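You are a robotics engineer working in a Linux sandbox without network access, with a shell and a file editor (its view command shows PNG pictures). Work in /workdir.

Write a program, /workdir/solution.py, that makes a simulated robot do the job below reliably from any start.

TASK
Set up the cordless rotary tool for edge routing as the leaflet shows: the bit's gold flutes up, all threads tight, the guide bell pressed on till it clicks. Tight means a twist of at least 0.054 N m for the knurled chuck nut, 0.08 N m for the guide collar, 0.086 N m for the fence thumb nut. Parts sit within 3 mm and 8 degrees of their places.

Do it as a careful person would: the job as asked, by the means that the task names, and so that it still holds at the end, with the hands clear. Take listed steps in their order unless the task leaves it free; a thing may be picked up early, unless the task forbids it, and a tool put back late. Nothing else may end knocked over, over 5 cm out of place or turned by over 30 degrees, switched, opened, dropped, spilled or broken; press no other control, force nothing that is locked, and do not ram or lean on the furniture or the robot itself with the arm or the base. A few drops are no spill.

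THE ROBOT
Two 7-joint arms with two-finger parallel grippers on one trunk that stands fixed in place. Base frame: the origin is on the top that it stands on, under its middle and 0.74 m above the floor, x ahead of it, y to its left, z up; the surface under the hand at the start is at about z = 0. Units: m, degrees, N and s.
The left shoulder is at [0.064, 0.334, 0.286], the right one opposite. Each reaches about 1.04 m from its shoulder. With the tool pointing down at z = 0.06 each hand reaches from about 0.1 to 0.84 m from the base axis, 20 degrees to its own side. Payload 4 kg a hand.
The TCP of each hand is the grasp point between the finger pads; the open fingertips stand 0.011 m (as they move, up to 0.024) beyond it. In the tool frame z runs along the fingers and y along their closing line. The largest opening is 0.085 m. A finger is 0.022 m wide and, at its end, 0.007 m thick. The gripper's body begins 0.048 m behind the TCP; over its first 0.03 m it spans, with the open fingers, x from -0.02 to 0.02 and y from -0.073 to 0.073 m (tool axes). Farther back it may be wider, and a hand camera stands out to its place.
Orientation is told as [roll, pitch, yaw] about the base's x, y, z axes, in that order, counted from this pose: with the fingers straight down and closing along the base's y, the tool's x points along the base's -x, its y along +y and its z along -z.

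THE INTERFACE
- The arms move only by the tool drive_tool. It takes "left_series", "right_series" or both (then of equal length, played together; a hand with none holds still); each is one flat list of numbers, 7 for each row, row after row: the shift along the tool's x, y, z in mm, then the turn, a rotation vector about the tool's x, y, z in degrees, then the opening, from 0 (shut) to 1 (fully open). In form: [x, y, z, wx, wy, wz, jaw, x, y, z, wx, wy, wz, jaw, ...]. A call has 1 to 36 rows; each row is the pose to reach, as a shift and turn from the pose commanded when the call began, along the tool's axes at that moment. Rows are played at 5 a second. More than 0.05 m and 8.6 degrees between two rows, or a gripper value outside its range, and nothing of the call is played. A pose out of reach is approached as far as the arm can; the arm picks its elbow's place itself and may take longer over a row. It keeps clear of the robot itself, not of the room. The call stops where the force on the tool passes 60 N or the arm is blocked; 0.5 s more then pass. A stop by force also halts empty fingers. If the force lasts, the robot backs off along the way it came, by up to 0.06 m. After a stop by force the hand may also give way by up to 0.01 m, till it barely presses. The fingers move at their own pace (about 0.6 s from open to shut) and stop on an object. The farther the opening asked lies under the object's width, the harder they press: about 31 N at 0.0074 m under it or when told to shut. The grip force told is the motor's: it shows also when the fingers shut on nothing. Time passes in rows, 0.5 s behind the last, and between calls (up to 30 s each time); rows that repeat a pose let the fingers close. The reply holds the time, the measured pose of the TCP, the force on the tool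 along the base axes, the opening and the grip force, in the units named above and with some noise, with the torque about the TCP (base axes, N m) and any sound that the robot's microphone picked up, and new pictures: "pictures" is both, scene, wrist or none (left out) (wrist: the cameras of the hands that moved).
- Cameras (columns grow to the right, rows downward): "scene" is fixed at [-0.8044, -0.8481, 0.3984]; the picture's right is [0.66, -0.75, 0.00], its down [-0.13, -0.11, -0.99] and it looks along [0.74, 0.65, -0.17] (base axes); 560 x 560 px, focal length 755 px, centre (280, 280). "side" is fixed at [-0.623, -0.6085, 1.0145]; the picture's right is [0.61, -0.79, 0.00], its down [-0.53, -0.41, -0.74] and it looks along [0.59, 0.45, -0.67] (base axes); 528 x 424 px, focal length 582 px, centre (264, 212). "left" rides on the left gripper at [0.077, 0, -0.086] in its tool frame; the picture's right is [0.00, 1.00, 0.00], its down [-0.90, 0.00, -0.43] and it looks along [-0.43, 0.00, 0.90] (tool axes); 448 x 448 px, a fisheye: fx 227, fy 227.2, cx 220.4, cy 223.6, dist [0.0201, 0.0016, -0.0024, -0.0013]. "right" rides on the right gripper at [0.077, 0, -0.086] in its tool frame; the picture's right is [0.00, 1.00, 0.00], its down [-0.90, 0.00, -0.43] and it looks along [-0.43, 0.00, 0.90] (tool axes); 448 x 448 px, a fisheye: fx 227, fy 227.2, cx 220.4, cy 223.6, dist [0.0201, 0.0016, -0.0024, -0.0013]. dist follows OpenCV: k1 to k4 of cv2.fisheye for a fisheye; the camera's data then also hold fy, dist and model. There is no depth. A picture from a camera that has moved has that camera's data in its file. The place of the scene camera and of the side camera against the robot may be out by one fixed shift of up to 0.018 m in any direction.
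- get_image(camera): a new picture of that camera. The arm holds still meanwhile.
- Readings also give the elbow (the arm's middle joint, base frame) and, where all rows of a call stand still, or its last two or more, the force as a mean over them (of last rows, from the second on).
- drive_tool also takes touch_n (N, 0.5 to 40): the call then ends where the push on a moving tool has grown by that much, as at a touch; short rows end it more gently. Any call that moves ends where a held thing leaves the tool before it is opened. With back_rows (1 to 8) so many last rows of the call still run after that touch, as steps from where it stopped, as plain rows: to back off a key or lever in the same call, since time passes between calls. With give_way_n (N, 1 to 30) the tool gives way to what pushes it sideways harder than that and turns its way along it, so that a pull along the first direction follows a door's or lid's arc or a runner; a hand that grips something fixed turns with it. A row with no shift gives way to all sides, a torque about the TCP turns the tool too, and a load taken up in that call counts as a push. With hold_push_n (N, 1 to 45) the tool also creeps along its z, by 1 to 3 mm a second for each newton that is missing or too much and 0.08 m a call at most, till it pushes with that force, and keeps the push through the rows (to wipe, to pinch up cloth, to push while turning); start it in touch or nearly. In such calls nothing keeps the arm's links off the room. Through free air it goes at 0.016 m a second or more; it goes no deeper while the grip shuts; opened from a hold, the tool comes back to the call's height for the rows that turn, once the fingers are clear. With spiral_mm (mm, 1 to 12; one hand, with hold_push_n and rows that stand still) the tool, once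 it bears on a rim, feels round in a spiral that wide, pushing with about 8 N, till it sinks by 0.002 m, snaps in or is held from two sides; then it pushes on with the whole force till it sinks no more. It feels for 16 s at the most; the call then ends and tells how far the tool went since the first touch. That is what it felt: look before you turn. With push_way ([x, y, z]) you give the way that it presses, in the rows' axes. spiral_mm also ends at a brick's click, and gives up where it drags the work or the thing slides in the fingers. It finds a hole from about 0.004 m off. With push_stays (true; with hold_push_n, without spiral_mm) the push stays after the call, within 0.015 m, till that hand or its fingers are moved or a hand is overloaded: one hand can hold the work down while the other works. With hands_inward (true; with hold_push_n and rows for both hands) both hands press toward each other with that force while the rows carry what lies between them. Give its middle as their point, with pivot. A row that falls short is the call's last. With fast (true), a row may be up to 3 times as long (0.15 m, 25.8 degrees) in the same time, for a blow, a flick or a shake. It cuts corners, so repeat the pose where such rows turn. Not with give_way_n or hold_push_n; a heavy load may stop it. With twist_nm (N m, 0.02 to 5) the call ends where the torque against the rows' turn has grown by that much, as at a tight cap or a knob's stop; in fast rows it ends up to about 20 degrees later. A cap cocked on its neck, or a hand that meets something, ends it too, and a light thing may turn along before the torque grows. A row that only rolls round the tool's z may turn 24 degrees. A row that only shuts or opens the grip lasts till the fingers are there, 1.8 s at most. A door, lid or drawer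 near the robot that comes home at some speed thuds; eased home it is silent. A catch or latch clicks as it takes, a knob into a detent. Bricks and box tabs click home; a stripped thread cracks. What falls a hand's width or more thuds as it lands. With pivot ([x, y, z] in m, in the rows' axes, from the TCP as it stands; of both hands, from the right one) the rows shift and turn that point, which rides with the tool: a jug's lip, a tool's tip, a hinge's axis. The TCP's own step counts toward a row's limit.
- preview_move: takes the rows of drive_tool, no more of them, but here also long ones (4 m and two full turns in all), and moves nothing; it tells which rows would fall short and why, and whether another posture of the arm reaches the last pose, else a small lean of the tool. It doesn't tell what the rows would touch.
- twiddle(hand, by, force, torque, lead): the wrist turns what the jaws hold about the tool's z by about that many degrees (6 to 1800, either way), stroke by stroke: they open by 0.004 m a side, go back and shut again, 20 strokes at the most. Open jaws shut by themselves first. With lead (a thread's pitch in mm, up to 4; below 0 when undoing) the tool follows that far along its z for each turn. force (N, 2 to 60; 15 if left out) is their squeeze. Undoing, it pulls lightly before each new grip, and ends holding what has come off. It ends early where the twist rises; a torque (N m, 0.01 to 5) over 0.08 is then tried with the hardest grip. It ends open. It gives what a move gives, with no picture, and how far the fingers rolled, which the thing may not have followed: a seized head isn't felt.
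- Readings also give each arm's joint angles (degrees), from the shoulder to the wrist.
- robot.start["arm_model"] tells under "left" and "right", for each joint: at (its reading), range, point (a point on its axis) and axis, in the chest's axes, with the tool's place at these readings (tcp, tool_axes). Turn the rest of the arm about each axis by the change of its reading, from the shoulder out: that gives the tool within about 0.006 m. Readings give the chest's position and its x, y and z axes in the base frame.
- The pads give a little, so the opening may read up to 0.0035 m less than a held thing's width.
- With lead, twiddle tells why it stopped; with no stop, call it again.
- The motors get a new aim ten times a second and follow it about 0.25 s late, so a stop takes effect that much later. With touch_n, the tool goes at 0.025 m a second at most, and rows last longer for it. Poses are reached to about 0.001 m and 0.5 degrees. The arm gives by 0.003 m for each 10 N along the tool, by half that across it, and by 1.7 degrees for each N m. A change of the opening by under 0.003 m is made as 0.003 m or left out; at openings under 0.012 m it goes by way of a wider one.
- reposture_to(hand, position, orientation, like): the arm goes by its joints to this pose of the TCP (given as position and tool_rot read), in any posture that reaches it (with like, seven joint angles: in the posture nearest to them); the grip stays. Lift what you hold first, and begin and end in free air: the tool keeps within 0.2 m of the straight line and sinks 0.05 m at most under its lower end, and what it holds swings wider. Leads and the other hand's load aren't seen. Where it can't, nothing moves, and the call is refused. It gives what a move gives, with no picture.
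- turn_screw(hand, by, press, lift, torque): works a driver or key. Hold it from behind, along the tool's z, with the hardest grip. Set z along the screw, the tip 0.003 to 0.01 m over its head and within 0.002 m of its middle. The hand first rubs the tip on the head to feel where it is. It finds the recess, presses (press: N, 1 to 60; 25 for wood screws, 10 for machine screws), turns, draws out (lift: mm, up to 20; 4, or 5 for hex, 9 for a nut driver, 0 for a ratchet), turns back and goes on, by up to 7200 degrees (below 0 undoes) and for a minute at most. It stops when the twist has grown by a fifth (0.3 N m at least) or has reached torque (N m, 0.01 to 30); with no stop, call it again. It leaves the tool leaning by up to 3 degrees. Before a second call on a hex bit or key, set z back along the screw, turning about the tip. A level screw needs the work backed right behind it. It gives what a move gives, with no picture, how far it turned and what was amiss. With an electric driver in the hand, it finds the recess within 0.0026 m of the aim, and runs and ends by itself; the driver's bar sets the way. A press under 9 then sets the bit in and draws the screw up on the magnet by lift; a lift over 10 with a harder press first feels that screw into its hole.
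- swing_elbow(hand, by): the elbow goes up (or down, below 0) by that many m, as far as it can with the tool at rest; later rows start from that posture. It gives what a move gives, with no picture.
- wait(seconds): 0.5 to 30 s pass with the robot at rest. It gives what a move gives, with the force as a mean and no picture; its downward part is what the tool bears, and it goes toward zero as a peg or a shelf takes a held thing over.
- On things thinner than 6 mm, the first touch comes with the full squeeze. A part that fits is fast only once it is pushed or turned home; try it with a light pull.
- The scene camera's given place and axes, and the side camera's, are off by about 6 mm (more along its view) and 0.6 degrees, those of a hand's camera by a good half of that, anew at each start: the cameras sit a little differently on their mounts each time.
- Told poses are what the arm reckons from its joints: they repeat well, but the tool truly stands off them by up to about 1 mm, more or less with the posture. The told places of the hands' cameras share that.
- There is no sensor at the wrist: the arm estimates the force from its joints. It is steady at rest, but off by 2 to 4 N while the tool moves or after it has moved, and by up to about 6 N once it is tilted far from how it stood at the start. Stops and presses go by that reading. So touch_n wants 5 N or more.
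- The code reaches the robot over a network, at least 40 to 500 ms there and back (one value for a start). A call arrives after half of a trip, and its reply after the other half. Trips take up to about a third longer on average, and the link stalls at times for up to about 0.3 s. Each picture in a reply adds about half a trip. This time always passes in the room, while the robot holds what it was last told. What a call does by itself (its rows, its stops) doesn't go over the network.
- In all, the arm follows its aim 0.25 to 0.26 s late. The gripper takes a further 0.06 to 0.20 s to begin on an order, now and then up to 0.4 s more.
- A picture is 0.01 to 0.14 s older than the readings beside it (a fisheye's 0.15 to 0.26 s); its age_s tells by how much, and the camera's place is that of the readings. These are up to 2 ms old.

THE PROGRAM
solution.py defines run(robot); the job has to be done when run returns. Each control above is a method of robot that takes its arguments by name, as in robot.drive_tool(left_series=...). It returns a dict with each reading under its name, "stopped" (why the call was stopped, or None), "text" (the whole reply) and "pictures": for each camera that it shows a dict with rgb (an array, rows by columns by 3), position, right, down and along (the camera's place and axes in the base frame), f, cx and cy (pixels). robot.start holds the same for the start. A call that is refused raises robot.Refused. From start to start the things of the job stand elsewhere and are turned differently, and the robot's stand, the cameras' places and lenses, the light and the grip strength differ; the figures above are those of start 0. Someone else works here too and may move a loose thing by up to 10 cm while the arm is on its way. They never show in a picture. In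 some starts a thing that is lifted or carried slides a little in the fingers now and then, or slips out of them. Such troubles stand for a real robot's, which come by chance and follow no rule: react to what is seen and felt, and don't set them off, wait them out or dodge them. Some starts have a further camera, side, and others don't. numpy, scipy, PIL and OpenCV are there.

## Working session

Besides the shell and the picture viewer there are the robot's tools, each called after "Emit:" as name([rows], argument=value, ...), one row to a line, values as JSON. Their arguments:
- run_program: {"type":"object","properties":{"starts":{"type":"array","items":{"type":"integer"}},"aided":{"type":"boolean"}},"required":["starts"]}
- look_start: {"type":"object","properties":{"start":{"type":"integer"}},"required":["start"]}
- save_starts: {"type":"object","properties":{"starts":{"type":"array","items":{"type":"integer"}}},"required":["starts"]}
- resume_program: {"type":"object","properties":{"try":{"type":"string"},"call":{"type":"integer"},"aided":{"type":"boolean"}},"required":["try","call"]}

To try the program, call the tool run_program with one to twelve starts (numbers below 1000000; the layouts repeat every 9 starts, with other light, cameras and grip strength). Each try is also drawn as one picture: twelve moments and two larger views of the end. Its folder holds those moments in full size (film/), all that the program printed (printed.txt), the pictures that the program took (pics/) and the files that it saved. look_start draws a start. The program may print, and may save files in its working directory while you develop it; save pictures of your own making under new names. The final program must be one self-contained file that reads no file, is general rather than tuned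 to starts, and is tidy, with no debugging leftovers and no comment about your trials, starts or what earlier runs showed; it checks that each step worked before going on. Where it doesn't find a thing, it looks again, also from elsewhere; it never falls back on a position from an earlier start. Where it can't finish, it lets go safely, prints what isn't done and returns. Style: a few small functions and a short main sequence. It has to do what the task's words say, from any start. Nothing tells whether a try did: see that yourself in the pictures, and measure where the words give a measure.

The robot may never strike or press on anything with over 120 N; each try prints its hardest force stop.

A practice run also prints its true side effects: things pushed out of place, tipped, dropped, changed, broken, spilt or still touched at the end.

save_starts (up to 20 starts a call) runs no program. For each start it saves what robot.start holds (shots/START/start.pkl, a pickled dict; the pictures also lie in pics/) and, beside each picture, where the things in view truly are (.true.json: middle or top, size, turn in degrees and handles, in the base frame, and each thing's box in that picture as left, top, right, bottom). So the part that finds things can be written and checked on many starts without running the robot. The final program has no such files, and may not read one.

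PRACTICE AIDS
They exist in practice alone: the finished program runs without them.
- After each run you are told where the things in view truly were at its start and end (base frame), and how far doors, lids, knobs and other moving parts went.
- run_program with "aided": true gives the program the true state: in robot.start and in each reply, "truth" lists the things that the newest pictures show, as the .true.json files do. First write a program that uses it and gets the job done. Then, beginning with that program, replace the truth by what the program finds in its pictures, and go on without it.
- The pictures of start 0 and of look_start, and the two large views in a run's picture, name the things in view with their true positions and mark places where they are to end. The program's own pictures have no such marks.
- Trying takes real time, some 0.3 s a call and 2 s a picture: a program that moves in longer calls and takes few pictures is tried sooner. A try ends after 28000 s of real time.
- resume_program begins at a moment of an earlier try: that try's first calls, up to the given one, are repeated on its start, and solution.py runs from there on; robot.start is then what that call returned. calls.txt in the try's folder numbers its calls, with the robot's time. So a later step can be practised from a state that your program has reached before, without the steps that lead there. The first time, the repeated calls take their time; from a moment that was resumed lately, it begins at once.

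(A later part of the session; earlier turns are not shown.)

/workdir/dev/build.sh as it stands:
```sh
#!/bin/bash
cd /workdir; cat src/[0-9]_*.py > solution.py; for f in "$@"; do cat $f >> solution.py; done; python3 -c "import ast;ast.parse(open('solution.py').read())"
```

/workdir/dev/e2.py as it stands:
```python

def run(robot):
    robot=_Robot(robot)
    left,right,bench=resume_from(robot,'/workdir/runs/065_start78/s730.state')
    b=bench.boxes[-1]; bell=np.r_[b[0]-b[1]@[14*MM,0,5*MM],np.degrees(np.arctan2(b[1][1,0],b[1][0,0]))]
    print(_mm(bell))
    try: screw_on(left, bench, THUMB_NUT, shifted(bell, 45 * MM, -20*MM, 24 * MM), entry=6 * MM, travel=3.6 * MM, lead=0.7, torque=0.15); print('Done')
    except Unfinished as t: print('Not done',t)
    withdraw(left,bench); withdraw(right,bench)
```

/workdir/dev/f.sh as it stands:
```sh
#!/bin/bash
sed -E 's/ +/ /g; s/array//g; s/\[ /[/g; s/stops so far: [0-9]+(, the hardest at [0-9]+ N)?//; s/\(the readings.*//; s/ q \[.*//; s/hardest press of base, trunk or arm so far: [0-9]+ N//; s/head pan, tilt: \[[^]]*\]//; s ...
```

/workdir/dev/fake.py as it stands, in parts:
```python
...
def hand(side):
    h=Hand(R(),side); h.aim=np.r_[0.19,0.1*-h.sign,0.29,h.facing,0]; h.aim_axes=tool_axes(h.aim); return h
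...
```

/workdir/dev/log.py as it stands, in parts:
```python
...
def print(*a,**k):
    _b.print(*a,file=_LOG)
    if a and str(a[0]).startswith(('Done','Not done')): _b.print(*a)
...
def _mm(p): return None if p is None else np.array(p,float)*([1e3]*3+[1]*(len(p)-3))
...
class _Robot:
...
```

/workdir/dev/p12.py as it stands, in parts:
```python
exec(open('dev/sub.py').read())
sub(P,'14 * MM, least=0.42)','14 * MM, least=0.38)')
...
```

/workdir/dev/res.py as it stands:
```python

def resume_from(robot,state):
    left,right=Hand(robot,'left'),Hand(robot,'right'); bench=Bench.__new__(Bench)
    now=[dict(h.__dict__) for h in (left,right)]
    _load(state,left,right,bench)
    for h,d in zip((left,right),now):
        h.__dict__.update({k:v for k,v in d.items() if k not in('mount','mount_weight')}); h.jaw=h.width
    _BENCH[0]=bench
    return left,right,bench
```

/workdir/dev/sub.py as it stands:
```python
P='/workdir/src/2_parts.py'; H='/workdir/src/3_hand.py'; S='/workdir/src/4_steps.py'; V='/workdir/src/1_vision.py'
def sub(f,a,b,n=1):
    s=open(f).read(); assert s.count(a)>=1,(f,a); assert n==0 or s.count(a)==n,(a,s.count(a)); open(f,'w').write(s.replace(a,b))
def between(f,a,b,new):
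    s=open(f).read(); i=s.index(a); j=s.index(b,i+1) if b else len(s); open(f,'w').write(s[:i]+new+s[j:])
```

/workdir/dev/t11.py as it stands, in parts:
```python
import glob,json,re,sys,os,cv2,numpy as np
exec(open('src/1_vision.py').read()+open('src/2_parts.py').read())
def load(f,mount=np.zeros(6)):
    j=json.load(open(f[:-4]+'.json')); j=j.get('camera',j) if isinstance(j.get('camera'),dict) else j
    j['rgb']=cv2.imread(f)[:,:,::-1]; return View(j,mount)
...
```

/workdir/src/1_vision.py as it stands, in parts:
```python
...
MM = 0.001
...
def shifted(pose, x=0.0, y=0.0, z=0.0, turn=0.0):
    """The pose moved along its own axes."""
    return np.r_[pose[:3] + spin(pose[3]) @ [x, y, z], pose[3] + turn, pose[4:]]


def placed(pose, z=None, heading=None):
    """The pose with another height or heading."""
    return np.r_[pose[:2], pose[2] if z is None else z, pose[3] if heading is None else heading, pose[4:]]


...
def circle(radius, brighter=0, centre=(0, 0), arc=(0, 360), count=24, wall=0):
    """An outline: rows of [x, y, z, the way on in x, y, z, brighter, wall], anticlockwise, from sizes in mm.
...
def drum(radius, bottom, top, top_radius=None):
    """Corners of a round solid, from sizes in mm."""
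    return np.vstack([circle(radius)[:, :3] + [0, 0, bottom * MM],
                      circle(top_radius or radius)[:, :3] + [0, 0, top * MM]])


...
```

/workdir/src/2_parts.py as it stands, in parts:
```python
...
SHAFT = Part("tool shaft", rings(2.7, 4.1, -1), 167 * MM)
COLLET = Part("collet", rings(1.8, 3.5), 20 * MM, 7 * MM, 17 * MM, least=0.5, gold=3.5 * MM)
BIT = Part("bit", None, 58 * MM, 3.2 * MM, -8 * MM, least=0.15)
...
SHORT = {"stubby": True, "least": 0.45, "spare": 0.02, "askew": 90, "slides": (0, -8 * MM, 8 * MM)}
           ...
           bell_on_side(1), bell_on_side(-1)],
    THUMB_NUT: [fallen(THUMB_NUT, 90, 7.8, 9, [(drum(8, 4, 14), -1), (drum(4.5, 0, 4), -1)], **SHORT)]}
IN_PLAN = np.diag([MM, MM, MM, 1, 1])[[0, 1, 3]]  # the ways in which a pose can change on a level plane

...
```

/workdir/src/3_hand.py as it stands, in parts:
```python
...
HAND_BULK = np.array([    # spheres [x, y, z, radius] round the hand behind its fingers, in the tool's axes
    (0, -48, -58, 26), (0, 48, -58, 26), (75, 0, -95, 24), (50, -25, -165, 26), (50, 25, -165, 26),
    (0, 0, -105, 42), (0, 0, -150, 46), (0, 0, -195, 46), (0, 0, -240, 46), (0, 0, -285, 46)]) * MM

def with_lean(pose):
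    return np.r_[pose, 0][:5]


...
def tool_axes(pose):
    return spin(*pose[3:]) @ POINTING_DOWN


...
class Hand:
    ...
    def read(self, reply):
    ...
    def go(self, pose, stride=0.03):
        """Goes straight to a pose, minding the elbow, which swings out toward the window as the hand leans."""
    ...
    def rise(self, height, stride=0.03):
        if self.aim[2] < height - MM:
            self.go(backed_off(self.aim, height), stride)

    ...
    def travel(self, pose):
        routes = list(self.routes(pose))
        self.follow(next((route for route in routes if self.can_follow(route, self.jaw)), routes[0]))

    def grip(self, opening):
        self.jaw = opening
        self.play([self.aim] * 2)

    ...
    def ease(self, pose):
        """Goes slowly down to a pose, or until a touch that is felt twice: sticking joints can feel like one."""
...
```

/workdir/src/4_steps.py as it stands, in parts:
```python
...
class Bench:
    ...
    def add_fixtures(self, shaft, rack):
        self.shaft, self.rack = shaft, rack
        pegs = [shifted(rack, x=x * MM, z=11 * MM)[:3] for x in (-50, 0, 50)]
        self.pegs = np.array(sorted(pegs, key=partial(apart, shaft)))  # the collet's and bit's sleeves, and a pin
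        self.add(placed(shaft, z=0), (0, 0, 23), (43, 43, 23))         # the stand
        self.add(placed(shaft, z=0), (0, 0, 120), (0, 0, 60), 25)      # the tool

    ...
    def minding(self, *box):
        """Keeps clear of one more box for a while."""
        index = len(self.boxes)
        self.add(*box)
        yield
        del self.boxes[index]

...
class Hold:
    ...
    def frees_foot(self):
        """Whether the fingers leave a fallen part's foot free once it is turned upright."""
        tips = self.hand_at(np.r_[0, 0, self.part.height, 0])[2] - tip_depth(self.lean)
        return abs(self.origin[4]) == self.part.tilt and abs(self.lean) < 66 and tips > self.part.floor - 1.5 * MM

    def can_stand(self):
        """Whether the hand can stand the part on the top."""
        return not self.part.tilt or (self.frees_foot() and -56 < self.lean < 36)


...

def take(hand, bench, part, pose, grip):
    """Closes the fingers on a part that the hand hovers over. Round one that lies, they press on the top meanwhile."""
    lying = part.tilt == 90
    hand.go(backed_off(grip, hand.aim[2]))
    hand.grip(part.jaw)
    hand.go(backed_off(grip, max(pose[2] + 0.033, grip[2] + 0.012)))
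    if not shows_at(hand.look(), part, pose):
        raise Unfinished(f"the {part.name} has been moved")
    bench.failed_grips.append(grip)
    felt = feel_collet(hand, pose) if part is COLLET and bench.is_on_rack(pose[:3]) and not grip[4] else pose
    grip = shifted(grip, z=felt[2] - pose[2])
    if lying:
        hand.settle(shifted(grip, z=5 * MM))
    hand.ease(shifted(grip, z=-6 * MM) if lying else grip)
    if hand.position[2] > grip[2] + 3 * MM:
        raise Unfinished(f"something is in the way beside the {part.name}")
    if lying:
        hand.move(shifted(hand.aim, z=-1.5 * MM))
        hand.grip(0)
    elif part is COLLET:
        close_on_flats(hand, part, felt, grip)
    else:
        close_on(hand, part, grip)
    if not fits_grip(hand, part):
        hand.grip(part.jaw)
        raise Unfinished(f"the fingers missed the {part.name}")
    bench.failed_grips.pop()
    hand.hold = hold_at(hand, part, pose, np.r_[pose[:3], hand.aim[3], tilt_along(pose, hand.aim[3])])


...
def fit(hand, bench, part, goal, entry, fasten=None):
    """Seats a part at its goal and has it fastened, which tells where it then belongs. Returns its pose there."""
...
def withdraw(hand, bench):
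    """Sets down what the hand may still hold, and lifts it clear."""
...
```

```bash
cd /workdir && cat runs/068_start78/log.txt | grep -v "SCORE\|^$" | dev/f.sh 170 | head -90
```

```text
[125.4 -50.34 207.4 -90.76]
 spot #10 thumb nut 2 [38.21 -177.62 14 -90 ] 0.64
 plan thumb nut [38.21 -177.62 26.5 -135 0 ] [-170.0, -100.0]
 NECK True ['0.71', '0.46']
 ! #28 t=1569 l [171.3 -212.3 289.9] [-3.4, 1.0, -1.6] w 0.0851 left hand out of reach, approached as far as the arm can: row 1 (row 1: joint 6 at its end (1 is at the sh
 SHORT [202.65 -221.67 290 -15 35 ] [171.3 -212.3 289.9] [62.7, 58.2, -32.5, 26.0, 5.3, 117.4, -52.2]
 ELBOW [0.2732, 0.0281, 0.486] [202.65 -221.67 290 -15 35 ] [56 62 -39 22 2 117 -66]
 ELBOW [0.2871, 0.0399, 0.4899] [86.74 -190.61 90 -15 35 ] [53 62 -39 70 2 72 -65]
 plan thumb nut [44.62 -179.32 27.73 -15 35 ] [-15.0]
 not sighted #37 thumb nut
Trying again: the thumb nut has been moved.
 spot #53 thumb nut 2 [38.38 -176.42 14 -90 ] 0.70
 plan thumb nut [38.38 -176.42 26.5 -135 0 ] [-170.0, -100.0]
 NECK True ['0.67', '0.59']
 ! #71 t=1625 l [170.2 -211.8 290.4] [-1.6, -1.2, -0.7] w 0.0851 left hand out of reach, approached as far as the arm can: row 1 (row 1: joint 6 at its end (1 is at the s
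 SHORT [203.36 -221.54 290 -15 35 ] [170.2 -211.8 290.4] [63.0, 57.8, -30.8, 26.3, 3.9, 117.4, -51.4]
 ! #72 t=1626 l [175.6 -213.8 290.3] [-1.9, -0.9, -0.1] w 0.0851 left hand out of reach, approached as far as the arm can: row 2 (row 2: joint 6 at its end (1 is at the s
 SHORT [203.36 -221.54 290 -15 35 ] [175.6 -213.8 290.3] [62.3, 58.5, -30.6, 25.2, 2.8, 117.7, -53.7]
Trying again: the left hand could not get to its place.
 spot #85 thumb nut 2 [37.72 -176.95 14 -90 ] 0.70
 plan thumb nut [37.72 -176.95 26.5 -135 0 ] [-170.0, -100.0]
 NECK True ['0.68', '0.47']
 ! #104 t=1668 l [183.8 -215.4 290.6] [-1.7, 0.0, -1.8] w 0.0851 left hand out of reach, approached as far as the arm can: row 2 (row 2: joint 6 at its end (1 is at the s
 SHORT [203.03 -221.58 290 -15 35 ] [183.8 -215.4 290.6] [59.7, 59.8, -36.3, 24.4, 5.2, 117.6, -57.7]
 ELBOW [0.2709, 0.0259, 0.4851] [203.03 -221.58 290 -15 35 ] [56 62 -37 22 1 118 -66]
 ELBOW [0.285, 0.0399, 0.4921] [87.12 -190.52 90 -15 35 ] [53 61 -38 70 2 72 -65]
 plan thumb nut [44.82 -179.18 27.47 -15 35 ] [-15.0]
 not sighted #113 thumb nut
Trying again: the thumb nut has been moved.
 spot #129 thumb nut 2 [36.99 -177.22 14 -90 ] 0.74
 plan thumb nut [36.99 -177.22 26.5 -135 0 ] [-170.0, -100.0]
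 NECK True ['0.68', '0.58']
 ELBOW [0.271, 0.0261, 0.486] [202.6 -221.46 290 -15 35 ] [56 62 -37 22 0 118 -65]
 ELBOW [0.2801, 0.04, 0.497] [86.69 -190.4 90 -15 35 ] [54 60 -36 70 -1 72 -63]
 plan thumb nut [44.61 -179.13 27.79 -15 35 ] [-15.0]
 ease [44.61 -179.13 27.79 -15 35 ] [45.2 -178.7 28.2]
 settle #160 [44.61 -179.13 27.79 -15 35 ] miss [-0.01 -0.07 0.51]
 shut 0.016 [44.8 -179.3 28.1] [-1.9, 0.4, -0.3]
 hold thumb nut 0.0 [1.35 0 17.12] lean 35.0
 hold thumb nut 90 [6.13 -0 23.93] lean -145.0
 seating None
 free place #170 [53.62 -192.91 22.78 -10 -55 ]
 ease [53.62 -192.91 18.78 -10 -55 ] [53.5 -192.8 23.2]
 spot #202 thumb nut 2 [80.27 -201.49 14 -90 ] 0.45
 suspects #202 thumb nut [([74.49, -198.3 , 10.8 ])]
 sight_fallen #211 thumb nut [74.49 -198.3 10.8 ] (90, 0.0, ([71.31, -197.91, 7.8 , -15 , 90 ]))
 plan thumb nut [84.06 -201.32 26.38 -15 27 ] [-15.0]
 settle #234 [84.06 -201.32 31.38 -15 27 ] miss [-0.06 0.32 -0.58]
 ease [84.06 -201.32 20.38 -15 27 ] [83.8 -202.7 25.7]
 shut 0.0148 [84.4 -201.8 26.5] [0.5, 1.9, 5.9]
 hold thumb nut 90 [-3.63 -0 22.86] lean -63.0
 seating None
 free place #256 [123.1 -204.71 26.52 -30 27 ]
 ease [123.1 -204.71 22.52 -30 27 ] [122.1 -206.4 26.6]
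 spot #281 thumb nut 2 [118.23 -202.29 14 -90 ] 0.51
 suspects #281 thumb nut [([111.5 , -199.39, 10.8 ])]
 STEP OUT #290 [76.14 -164.04 100 -10 0 ] [56.14 -164.04 100 -10 0 ]
 sight_fallen #291 thumb nut [111.5 -199.39 10.8 ] (90, 0.0, ([110.31, -198.6 , 7.8 , -30 , 90 ]))
 plan thumb nut [121.73 -205.2 26.38 -30 27 ] [-30.0]
 settle #312 [121.73 -205.2 31.38 -30 27 ] miss [0.27 -0.1 0.42]
 ease [121.73 -205.2 20.38 -30 27 ] [120.6 -206.5 25.6]
 shut 0.0148 [123.4 -206.4 26.9] [-0.3, 2.0, 6.2]
 hold thumb nut 90 [-4.95 -0 23.93] lean -63.0
 seating None
 free place #334 [160.12 -230.3 26.87 -50 27 ]
 ease [160.12 -230.3 22.87 -50 27 ] [158.9 -231.6 26.5]
 spot #359 thumb nut 2 [150.44 -216.6 14 -90 ] 0.63
 suspects #359 thumb nut [([149.64, -217.79, 10.8 ])]
 sight_fallen #368 thumb nut [149.64 -217.79 10.8 ] (90, 0.0, ([149.24, -219.78, 7.8 , -48 , 90 ]))
 plan thumb nut [158.07 -229.58 26.38 -48 27 ] [-48.0]
 settle #392 [158.07 -229.58 31.38 -48 27 ] miss [0.13 -0.02 0.12]
 ease [158.07 -229.58 20.38 -48 27 ] [157.4 -230.1 25.4]
 shut 0.0148 [158.2 -231.1 26.5] [-0.4, -0.5, 4.8]
 hold thumb nut 90 [-4.34 -0 23.2 ] lean -63.0
 seating None
 free place #414 [201.72 -246.98 26.5 -30 27 ]
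 ease [201.72 -246.98 22.5 -30 27 ] [200.8 -248.1 26.7]
 spot #438 thumb nut 2 [190.62 -239.05 14 -90 ] 0.55
 suspects #438 thumb nut [([187.79, -238.83, 10.8 ])]
 sight_fallen #447 thumb nut [187.79 -238.83 10.8 ] (90, 0.0, ([188.57, -240.73, 7.8 , -30 , 90 ]))
 plan thumb nut [200 -247.33 26.38 -30 27 ] [-30.0]
 settle #471 [200 -247.33 31.38 -30 27 ] miss [0.6 -0.17 0.32]
 ease [200 -247.33 20.38 -30 27 ] [199.5 -248.2 25.3]
 shut 0.0148 [201.4 -247.7 26.8] [1.1, 0.3, 5.0]
 hold thumb nut 90 [-4.42 0 23.55] lean -63.0
 seating None
 free place #513 [161.24 -228.05 26.77 -30 27 ]
 ease [161.24 -228.05 22.77 -30 27 ] [159.9 -229.4 26.6]
 spot #537 thumb nut 2 [148.16 -219.26 14 -90 ] 0.57
 suspects #537 thumb nut [([147.75, -220.24, 10.8 ])]
```

```bash
cd /workdir && grep "SCORE thumb_nut take" runs/068_start78/log.txt | head -4; python3 - <<'E'
exec(open('dev/sub.py').read())
sub(S,'(self.frees_foot() and -56 < self.lean < 36)','(self.frees_foot() and self.lean < 36)')
sub(S,'''    take(hand, bench, part, pose, grip)
    lying =''','''    take(hand, bench, replace(part, glare=0.2), pose, grip)
    lying =''')
E
grep -n "#17[0-9]\|#18[0-9]\|#19[0-9]" runs/068_start78/log.txt | cut -c1-100; sed -n 965,985p runs/068_start78/calls.txt | tr '\n' ';'; dev/build.sh dev/log.py dev/res.py dev/e2.py
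```

```text
    SCORE thumb_nut take -0.06
    SCORE thumb_nut take -0.07
    SCORE thumb_nut take 0.05
103:  free place #170 [  53.62 -192.91   22.78  -10.    -55.  ]
104:    ! #181 t=1784 l [  53.5 -192.7   23.2] [-0.8, -1.6, 2.1] w 0.016 stopped in row 8 (left hand
106:    ! #191 t=1799 l [  54.1 -192.    98.5] [0.3, -1.2, -0.5] w 0.0256 left hand out of reach, ap
965 1784.2 s drive_tool;966 1785.6 s drive_tool;967 1787.4 s drive_tool;968 1788.8 s drive_tool;969 1790.1 s drive_tool;970 1791.3 s drive_tool;971 1792.6 s drive_tool;972 1793.8 s drive_tool;973 1795.0 s drive_tool;974 1796.3 s drive_tool;975 1799.4 s swing_elbow;976 1800.4 s drive_tool;977 1802.2 s drive_tool;978 1802.5 s preview_move;979 1804.6 s drive_tool;980 1806.9 s drive_tool;981 1807.9 s drive_tool;982 1809.2 s wait;983 1809.4 s get_image;984 1811.2 s drive_tool;985 1812.5 s wait;
```

Emit:
resume_program(try="runs/068_start78", call=976)

```text
start 78: the program ran to its end; ended at 2139 s after 113 calls; force stops 1, the hardest at 68 N; side effects: none; picture: runs/069_start78/film.png
truly, at the start (base frame, m): collet middle [0.155, 0.08, 0.023], turned -90.0 degrees; fluted trimming bit middle [0.155, 0.13, 0.041], turned -90.0 degrees; edge fence middle [0.16, -0.338, 0.009], turned -104.0 degrees; knurled chuck nut middle [0.164, 0.19, 0.023], turned -85.0 degrees; guide collar middle [0.01, 0.093, 0.017], turned -103.0 degrees; guide bell middle [0.227, -0.228, 0.036], turned -114.0 degrees; fence thumb nut middle [0.088, -0.151, 0.007], turned -123.0 degrees; fence thumb nut middle [-0.045, -0.201, 0.007], turned -107.0 degrees; sander leaflet middle [0.339, -0.65, 0.133], turned -90.0 degrees; edge guide leaflet middle [0.311, 0.096, 0.133], turned -87.0 degrees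; cordless rotary tool middle [0.125, -0.05, 0.087], turned -90.0 degrees; worn sanding sleeve middle [0.125, -0.74, 0.117], turned -90.0 degrees; scrap tray middle [0.115, -0.52, 0.015], turned -90.0 degrees
truly, at the end (base frame, m): edge fence middle [0.125, -0.083, 0.215], turned -90.0 degrees; guide collar middle [0.125, -0.05, 0.158], turned -14.0 degrees; guide bell middle [0.125, -0.064, 0.189], turned -90.0 degrees; fence thumb nut middle [0.145, -0.095, 0.223], turned -95.0 degrees; fence thumb nut middle [0.105, -0.095, 0.223], turned 74.0 degrees; cordless rotary tool middle [0.125, -0.05, 0.087], turned -89.0 degrees; edge guide leaflet middle [0.311, 0.096, 0.133], turned -87.0 degrees; new rubber drum middle [0.145, -0.91, 0.03], turned -90.0 degrees; sander leaflet middle [0.339, -0.65, 0.133], turned -90.0 degrees
Done
```

```bash
cd /workdir && d=$(ls -d runs/069*); cat $d/log.txt | grep -v "SCORE\|^$" | dev/f.sh 170 | head -50
```

```text
[125.4 -50.34 207.4 -90.76]
 spot #10 thumb nut 2 [71.13 -197.99 14 -90 ] 0.45
 suspects #10 thumb nut [([70.63, -197.6 , 10.8 ])]
 ! #14 t=1822 l [72.8 -150.9 125.6] [-0.8, -1.5, -1.3] w 0.0851  | stopped in row 1 (left hand): the force on the tool passed its limit at 68 N 
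 SHORT [70.63 -147.6 100 -125 0 ] [72.8 -150.9 125.6] [76.1, 37.8, -22.1, 91.9, 18.9, 56.2, 19.9]
 STEP OUT #19 [70.63 -147.6 100 -55 0 ] [70.63 -167.6 100 -55 0 ]
 sight_fallen #20 thumb nut [70.63 -197.6 10.8 ] (90, 0.0, ([71.44, -198 , 7.8 , -12 , 90 ]))
 plan thumb nut [86.38 -201.18 25.97 -192 -35 ] [-192.0]
 ELBOW [0.275, 0.0332, 0.4919] [130.72 -210.6 90.7 -192 -35 ] [55 61 -27 63 -7 76 122]
 settle #45 [86.38 -201.18 30.97 -192 -35 ] miss [0.22 -0.12 0.03]
 ease [86.38 -201.18 19.97 -192 -35 ] [87 -201.9 25.5]
 shut 0.0148 [87.9 -201.8 26.2] [-1.3, 2.6, 5.7]
 hold thumb nut 90 [3.24 0 24.76] lean 55.0
 seating [104.81 -95.07 230 -150 ]
 settle #75 [88.85 -104.29 256.85 -150 55 ] miss [-0.15 0.09 -0.35]
 ease [88.88 -103.88 242.85 -150 55 ] [87.8 -104.5 246.9]
 lower [1.0, 0.0, 2.2] top [103.77 -95.54 229.92 -150 ]
 ! #89 t=1972 l [104.6 -93.7 247 ] [-0.3, -1.2, 0.7] w 0.0239  | fingers rolled: 720.0 | strokes: 5

 ! #94 t=2034 l [104.5 -95.5 243.3] [-1.4, -1.2, 0.6] w 0.0239  | fingers rolled: 720.0 | strokes: 5

 ! #96 t=2084 l [103.9 -95.6 244.2] [-0.1, -0.2, 0.9] w 0.0239  | fingers rolled: 720.0 | strokes: 5

 ! #101 t=2110 l [103.3 -95.2 244.1] [-1.8, -0.1, 0.6] w 0.0239  | fingers rolled: 21.0 | strokes: 2 | stopped: the twist at the wrist rose to the torque asked for

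 ! #103 t=2122 l [103.8 -94.4 244.1] [-0.4, -1.9, 0.1] w 0.0239  | fingers rolled: 2.0 | strokes: 2 | stopped: the twist at the wrist rose to the torque asked for

Done
```

```bash
cd /workdir; sed -n 984,992p runs/069_start78/calls.txt | tr '\n' ';'; cat > dev/e3.py <<'E'

def run(robot):
    print(robot.start['text'][:900])
    for c in ('scene','side','right'):
        try: robot.get_image(camera=c)
        except robot.Refused as e: print(c,e)
E
dev/build.sh dev/e3.py
```

```text
984 1811.9 s drive_tool;985 1813.2 s wait;986 1813.5 s get_image;987 1816.8 s preview_move;988 1818.5 s drive_tool;989 1820.7 s drive_tool;990 1821.8 s drive_tool;991 1823.2 s wait;992 1823.5 s get_image;
```

Emit:
resume_program(try="runs/069_start78", call=989)

```text
start 78: the program ran to its end; ended at 1822 s after 3 calls; force stops 0; side effects: eg fence is still touched; picture: runs/070_start78/film.png
truly, at the start (base frame, m): collet middle [0.155, 0.08, 0.023], turned -90.0 degrees; fluted trimming bit middle [0.155, 0.13, 0.041], turned -90.0 degrees; edge fence middle [0.16, -0.338, 0.009], turned -104.0 degrees; knurled chuck nut middle [0.164, 0.19, 0.023], turned -85.0 degrees; guide collar middle [0.01, 0.093, 0.017], turned -103.0 degrees; guide bell middle [0.227, -0.228, 0.036], turned -114.0 degrees; fence thumb nut middle [0.088, -0.151, 0.007], turned -123.0 degrees; fence thumb nut middle [-0.045, -0.201, 0.007], turned -107.0 degrees; sander leaflet middle [0.339, -0.65, 0.133], turned -90.0 degrees; edge guide leaflet middle [0.311, 0.096, 0.133], turned -87.0 degrees; cordless rotary tool middle [0.125, -0.05, 0.087], turned -90.0 degrees; worn sanding sleeve middle [0.125, -0.74, 0.117], turned -90.0 degrees; scrap tray middle [0.115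, -0.52, 0.015], turned -90.0 degrees
truly, at the end (base frame, m): edge fence middle [0.122, -0.089, 0.214], turned -91.0 degrees; guide collar middle [0.124, -0.054, 0.158], turned -14.0 degrees; guide bell middle [0.123, -0.069, 0.189], turned -90.0 degrees; fence thumb nut middle [0.142, -0.102, 0.222], turned -95.0 degrees; fence thumb nut middle [0.07, -0.197, 0.007], turned 78.0 degrees; cordless rotary tool middle [0.125, -0.052, 0.087], turned -90.0 degrees; edge guide leaflet middle [0.311, 0.096, 0.133], turned -87.0 degrees; scrap tray middle [0.115, -0.52, 0.015], turned -90.0 degrees; new rubber drum middle [0.145, -0.91, 0.03], turned -90.0 degrees; sander leaflet middle [0.339, -0.65, 0.133], turned -90.0 degrees
t: 1820.7
left_position: [0.0724, -0.1512, 0.1282]
left_tool_rot: [-0.7, -2.1, 54.9]
left_contact_force: [2.3, 3.1, 52.2]
left_wrist_torque: [1.98, -1.07, 0.02]
left_grip_width: 0.0851
left_grasp_force: 0.0
left_joint angles: [75.3, 37.2, -22.5, 92.5, 18.4, 55.4, 20.4]
left_elbow: [0.1301, 0.0868, 0.6221]
right_position: [0.0601, -0.7497, 0.4102]
right_tool_rot: [-0.1, 0.0, 179.9]
right_contact_force: [0.1, -1.2, -1.1]
right_wrist_torque: [0.19, -0.04, 0.05]
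right_grip_width: 0.0848
right_grasp_force: 0.0
right_joint angles: [-88.5, 14.7, 2.3, 70.5, -0.5, 95.0, 90.6]
right_elbow: [0.0569, -0.4371, 0.6928]
left joints allow a turn about the tool's z of: [190.0, -230.0]
chest position: [0.0, 0.0001, 0.2857]
chest axes: [[1.0, 0.0, 0.0002], [0.0, 1.0, -0.0002], [-0.0002, 0.0002, 1.0]]
```

```bash
cd /workdir && ls runs/070_start78/pics | tail -8; python3 - <<'E'
import cv2,glob,numpy as np
fs=sorted(glob.glob('/workdir/runs/070_start78/pics/*.png'),key=lambda f:int(f.split('/')[-1].split('_')[0]))
fs=[f for f in fs if 'scene' in f or 'side' in f][-2:]
ims=[cv2.imread(f) for f in fs]; print(fs,[i.shape for i in ims])
ims=[cv2.resize(i,(int(i.shape[1]*700/i.shape[0]),700),interpolation=cv2.INTER_CUBIC) for i in ims]
cv2.imwrite('/workdir/dev/a.png',np.hstack(ims))
E
```

```text
1057_scene.json
1057_scene.png
1058_side.json
1058_side.png
1059_right.json
1059_right.png
['/workdir/runs/070_start78/pics/1057_scene.png', '/workdir/runs/070_start78/pics/1058_side.png'] [(560, 560, 3), (424, 528, 3)]
```

View /workdir/dev/a.png

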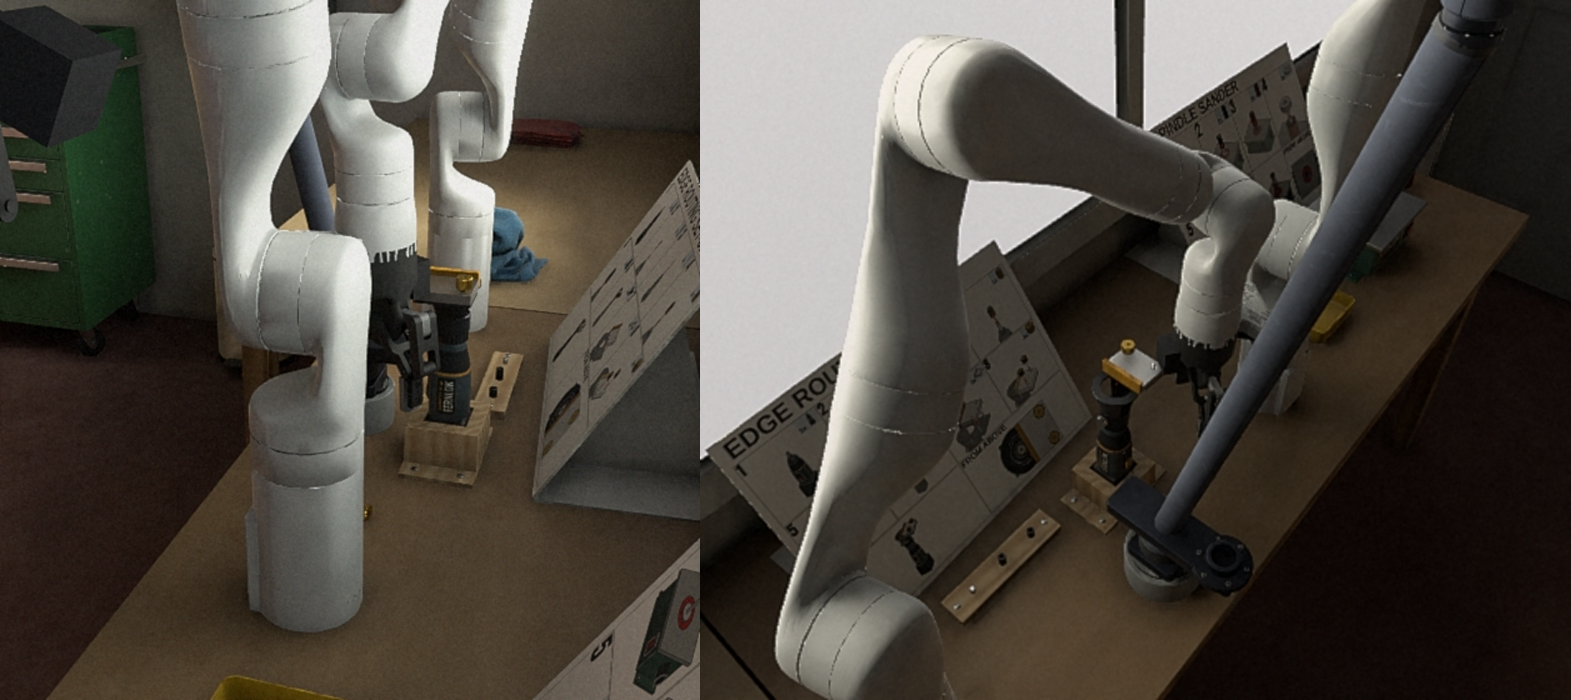

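```bash
cd /workdir && cat > dev/e3.py <<'E'

def run(robot):
    import pickle
    h=Hand(robot,'left'); out=[]
    p=robot.get_image(camera='scene')['pictures']['scene']
    a=np.degrees(np.arctan2(p['along'][1],p['along'][0])); print(a,p['position'])
    for hd in (a-90,a-135,a-180):
        h.go(np.r_[0.2,-0.2,0.27,hd,0]); h.read(robot.wait(seconds=0.5))
        out.append((h.aim,[robot.get_image(camera=c)['pictures'][c] for c in ('scene','side')]))
    pickle.dump(out,open('hand.pk','wb'))
E
dev/build.sh dev/e3.py
```

```text
(no output)
```

Emit:
resume_program(try="runs/069_start78", call=988)

```text
start 78: the program ran to its end; ended at 1834 s after 13 calls; force stops 0; side effects: none; picture: runs/071_start78/film.png
truly, at the start (base frame, m): collet middle [0.155, 0.08, 0.023], turned -90.0 degrees; fluted trimming bit middle [0.155, 0.13, 0.041], turned -90.0 degrees; edge fence middle [0.16, -0.338, 0.009], turned -104.0 degrees; knurled chuck nut middle [0.164, 0.19, 0.023], turned -85.0 degrees; guide collar middle [0.01, 0.093, 0.017], turned -103.0 degrees; guide bell middle [0.227, -0.228, 0.036], turned -114.0 degrees; fence thumb nut middle [0.088, -0.151, 0.007], turned -123.0 degrees; fence thumb nut middle [-0.045, -0.201, 0.007], turned -107.0 degrees; sander leaflet middle [0.339, -0.65, 0.133], turned -90.0 degrees; edge guide leaflet middle [0.311, 0.096, 0.133], turned -87.0 degrees; cordless rotary tool middle [0.125, -0.05, 0.087], turned -90.0 degrees; worn sanding sleeve middle [0.125, -0.74, 0.117], turned -90.0 degrees; scrap tray middle [0.115, -0.52, 0.015], turned -90.0 degrees
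truly, at the end (base frame, m): edge fence middle [0.125, -0.083, 0.215], turned -90.0 degrees; guide collar middle [0.125, -0.05, 0.158], turned -14.0 degrees; guide bell middle [0.125, -0.064, 0.189], turned -90.0 degrees; fence thumb nut middle [0.145, -0.095, 0.223], turned -95.0 degrees; fence thumb nut middle [0.07, -0.197, 0.007], turned 78.0 degrees; cordless rotary tool middle [0.125, -0.05, 0.087], turned -89.0 degrees; edge guide leaflet middle [0.311, 0.096, 0.133], turned -87.0 degrees; new rubber drum middle [0.145, -0.91, 0.03], turned -90.0 degrees; scrap tray middle [0.115, -0.52, 0.015], turned -90.0 degrees; sander leaflet middle [0.339, -0.65, 0.133], turned -90.0 degrees
106.99485546112585 [ 0.2853 -0.9675  0.5505]
```

```bash
cd /workdir && cat > dev/t20.py <<'E'
exec(open('src/1_vision.py').read()+open('src/2_parts.py').read()+open('src/3_hand.py').read())
import pickle,glob
out=pickle.load(open(glob.glob('runs/071*/hand.pk')[0],'rb')); rows=[]
for c,k in ((0,3),(1,3.6)):
    ims=[]
    for aim,ps in out:
        p=ps[c]; R=np.c_[p['right'],p['down'],p['along']]
        def pr(x): l=(x-p['position'])@R; return l[:2]/l[2]*p['f']+[p['cx'],p['cy']],l[2]
        m,_=pr(aim[:3]+[0,0,0.08]); M=np.array([[k,0,250-k*m[0]],[0,k,250-k*m[1]]])
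        im=cv2.warpAffine((255*(p['rgb'][:,:,::-1]/255)**0.55).astype(np.uint8),M,(500,500),flags=cv2.INTER_CUBIC)
        for s in HAND_BULK:
            q,d=pr(aim[:3]+tool_axes(aim)@s[:3]); cv2.circle(im,tuple(np.rint(M@[*q,1]).astype(int)),int(k*p['f']*s[3]/d),(0,255,0),1)
        cv2.putText(im,'%.0f'%aim[3],(3,15),0,.5,(0,255,255)); ims.append(im)
    rows.append(np.hstack(ims))
cv2.imwrite('dev/a.png',np.vstack(rows))
E
python3 dev/t20.py
```

```text
(no output)
```

View /workdir/dev/a.png

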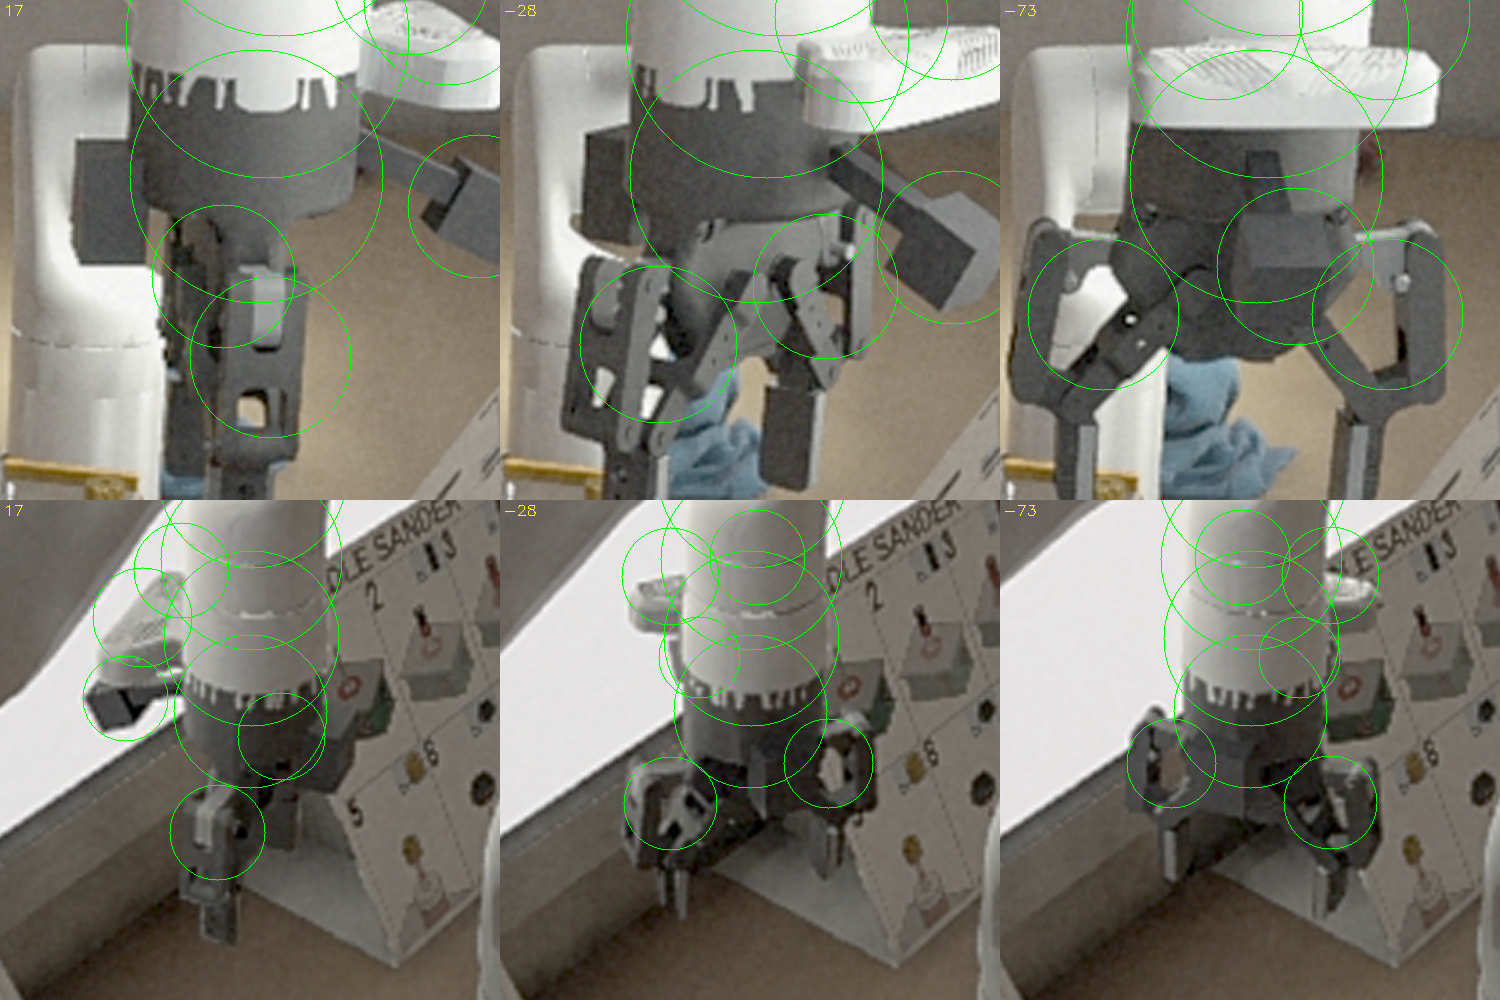

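```bash
cd /workdir && python3 - <<'E'
exec(open('dev/sub.py').read())
between(H,'    (0, -48, -58, 26)','\n\ndef with_lean','''    (0, -48, -58, 26), (0, 48, -58, 26), (75, 0, -95, 24), (-40, 0, -96, 28), (58, -25, -150, 26), (58, 25, -150, 26),
    (0, 0, -105, 42), (0, 0, -150, 46), (0, 0, -195, 46), (0, 0, -240, 46), (0, 0, -285, 46)]) * MM
''')
sub(S,'(self.frees_foot() and self.lean < 36)','(self.frees_foot() and -58 < self.lean < 36)')
sub(P,'''(drum(4.5, 0, 4), -1)], **SHORT)]}''','''(drum(4.5, 0, 4), -1)],
                       leans=(34, -35), **SHORT)]}''')
E
cat > dev/e3.py <<'E'

def run(robot):
    robot=_Robot(robot)
    left,right,bench=resume_from(robot,'/workdir/runs/065_start70/s41.state')
    with bench.minding(bench.rack, (0, 0, 28), (0, 0, 28), 3):
        print('Done',_mm(fit(right, bench, COLLET, shifted(bench.shaft, z=8 * MM), entry=12 * MM)))
    withdraw(left,bench); withdraw(right,bench)
E
dev/build.sh dev/log.py dev/res.py dev/e3.py
```

```text
(no output)
```

Emit:
resume_program(try="runs/065_start70", call=41)

```text
start 70: the program ran to its end; ended at 183 s after 75 calls; force stops 0; side effects: none; picture: runs/072_start70/film.png
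truly, at the start (base frame, m): collet middle [0.155, 0.08, 0.023], turned -90.0 degrees; fluted trimming bit middle [0.155, 0.13, 0.041], turned -90.0 degrees; edge fence middle [0.29, -0.298, 0.009], turned -112.0 degrees; knurled chuck nut middle [0.164, 0.167, 0.023], turned -89.0 degrees; guide collar middle [0.091, 0.151, 0.017], turned -86.0 degrees; guide bell middle [0.173, -0.202, 0.036], turned -92.0 degrees; fence thumb nut middle [0.058, -0.183, 0.007], turned -91.0 degrees; fence thumb nut middle [0.024, -0.252, 0.007], turned -70.0 degrees; edge guide leaflet middle [0.313, 0.085, 0.133], turned -82.0 degrees; sander leaflet middle [0.339, -0.65, 0.133], turned -90.0 degrees; scrap tray middle [0.115, -0.52, 0.015], turned -90.0 degrees; cordless rotary tool middle [0.125, -0.05, 0.087], turned -90.0 degrees
truly, at the end (base frame, m): fluted trimming bit middle [0.155, 0.13, 0.041], turned -90.0 degrees; edge fence middle [0.29, -0.298, 0.009], turned -112.0 degrees; knurled chuck nut middle [0.164, 0.167, 0.023], turned -89.0 degrees; guide collar middle [0.091, 0.151, 0.017], turned -86.0 degrees; guide bell middle [0.173, -0.202, 0.036], turned -92.0 degrees; fence thumb nut middle [0.058, -0.183, 0.007], turned -91.0 degrees; fence thumb nut middle [0.024, -0.252, 0.007], turned -70.0 degrees; cordless rotary tool middle [0.125, -0.05, 0.087], turned -90.0 degrees; edge guide leaflet middle [0.313, 0.085, 0.133], turned -82.0 degrees; blue t-shirt middle [0.064, 0.567, 0.032], its own corners (two of the hem, then the upper outer ends) [[0.059, 0.646, 0.001], [0.069, 0.574, 0.001], [-0.034, 0.517, 0.001], [0.141, 0.622, 0.001]], the middle of its top edge [0.042, 0.483, 0.005], 20% lying open
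Done [125.03 -51.   175.18 -90.  ]
```

```bash
cd /workdir && d=$(ls -d runs/072*); cat $d/log.txt | grep -v "SCORE\|^$" | dev/f.sh 170 | head -40
```

```text
 spot #10 collet 2 [154.03 78.3 33 180 ] 0.73
 plan collet [154.03 78.3 50 90 0 ] [55.0, 125.0]
 shut 0.0 [154.2 78.1 65.9] [-0.7, 0.4, 0.4]
 ease [155.29 78.75 50.49 90 0 ] [154.6 79 56 ]
 FELT dz -0.49
 ease [155.29 78.75 49 90 0 ] [155.1 78.5 49.2]
 settle #34 [155.29 78.75 49 90 0 ] miss [-0.19 -0.05 -0.1 ]
 shut 0.0072 [155.1 78.6 48.8] [-0.9, 1.1, -2.3]
 settle #37 [155.29 78.75 49 112.5 0 ] miss [-0.19 -0.15 0 ]
 shut 0.0067 [155.3 78.4 48.9] [-0.4, 1.7, -1.0]
 hold collet 0.0 [0.36 0 16.41] lean 0.0
 settle #51 [125.41 -51.34 207.37 180 0 ] miss [0.09 0.04 0.33]
 ease [126.41 -51.39 187.37 180 0 ] [125.6 -51.4 203.4]
 lower [0.4, 1.3, -0.4] top [125.21 -51.45 186.99 180 ]
 settle #55 [125.69 -51.61 206.4 180 0 ] miss [-0.09 0.21 0.1 ]
 ease [125.69 -51.61 187.37 180 0 ] [124.7 -51.7 203.6]
 lower [0.9, 1.0, -0.9] top [124.31 -51.75 187.19 180 ]
 settle #63 [125.36 -50.8 206.6 180 0 ] miss [-0.16 -0 -0.2 ]
 ease [126.4 -50.74 187.37 180 0 ] [125.6 -50.6 191.4]
 lower [0.5, 0.3, -0.3] top [125.21 -50.65 174.99 180 ]
Done [125.03 -51 175.18 -90 ]
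```

```bash
cd /workdir && cat > dev/e3.py <<'E'

def run(robot):
    robot=_Robot(robot)
    left,h,bench=resume_from(robot,'/workdir/runs/065_start70/s41.state')
    h.grip(0)
    for x,y,z in ((.1553,.0788,.025),(.1553,.0788,.025),(.1553,.1035,.012),(.1553,.0788,.025)):
        h.travel(np.r_[x,y,0.09,90,0]) if h.aim[2]>0.2 else (h.rise(0.09),h.go(np.r_[x,y,0.09,90,0]))
        if z<0.02: h.go(np.r_[x,y,.09,180,0])
        h.go(placed(h.aim,z=z+0.032)); h.ease(placed(h.aim,z=z+0.016)); print('Done',y,h.position[2]*1e3-24,h.push)
    h.rise(0.2)
E
dev/build.sh dev/log.py dev/res.py dev/e3.py
```

```text
(no output)
```

Emit:
resume_program(try="runs/072_start70", call=116)

```text
start 70: the program ran to its end; ended at 225 s after 23 calls; force stops 0; side effects: none; picture: runs/073_start70/film.png
truly, at the start (base frame, m): collet middle [0.155, 0.08, 0.023], turned -90.0 degrees; fluted trimming bit middle [0.155, 0.13, 0.041], turned -90.0 degrees; edge fence middle [0.29, -0.298, 0.009], turned -112.0 degrees; knurled chuck nut middle [0.164, 0.167, 0.023], turned -89.0 degrees; guide collar middle [0.091, 0.151, 0.017], turned -86.0 degrees; guide bell middle [0.173, -0.202, 0.036], turned -92.0 degrees; fence thumb nut middle [0.058, -0.183, 0.007], turned -91.0 degrees; fence thumb nut middle [0.024, -0.252, 0.007], turned -70.0 degrees; edge guide leaflet middle [0.313, 0.085, 0.133], turned -82.0 degrees; sander leaflet middle [0.339, -0.65, 0.133], turned -90.0 degrees; scrap tray middle [0.115, -0.52, 0.015], turned -90.0 degrees; cordless rotary tool middle [0.125, -0.05, 0.087], turned -90.0 degrees
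truly, at the end (base frame, m): fluted trimming bit middle [0.156, 0.131, 0.041], turned -89.0 degrees; edge fence middle [0.29, -0.298, 0.009], turned -112.0 degrees; knurled chuck nut middle [0.164, 0.167, 0.023], turned -89.0 degrees; guide collar middle [0.091, 0.151, 0.017], turned -86.0 degrees; guide bell middle [0.173, -0.202, 0.036], turned -92.0 degrees; fence thumb nut middle [0.058, -0.183, 0.007], turned -91.0 degrees; fence thumb nut middle [0.024, -0.252, 0.007], turned -70.0 degrees; edge guide leaflet middle [0.313, 0.085, 0.133], turned -82.0 degrees; cordless rotary tool middle [0.125, -0.05, 0.087], turned -90.0 degrees; blue t-shirt middle [0.064, 0.567, 0.032], its own corners (two of the hem, then the upper outer ends) [[0.059, 0.646, 0.001], [0.069, 0.574, 0.001], [-0.034, 0.517, 0.001], [0.141, 0.622, 0.001]], the middle of its top edge [0.042, 0.483, 0.005], 20% lying open
Done 0.0788 24.0 0.4
Done 0.0788 24.0 -2.1
Done 0.1035 24.800000000000004 0.5
Done 0.0788 24.200000000000003 -0.8
```

```bash
cd /workdir && python3 - <<'E'
exec(open('dev/sub.py').read())
sub(P,'7 * MM, 17 * MM, least','7 * MM, 17.8 * MM, least')
sub(S,'x=x * MM, z=11 * MM','x=x * MM, z=13 * MM')
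E
rm -rf src_v9; cp -r src src_v9; dev/build.sh dev/log.py; awk 'length>120' src/*.py | head
```

```text
(no output)
```

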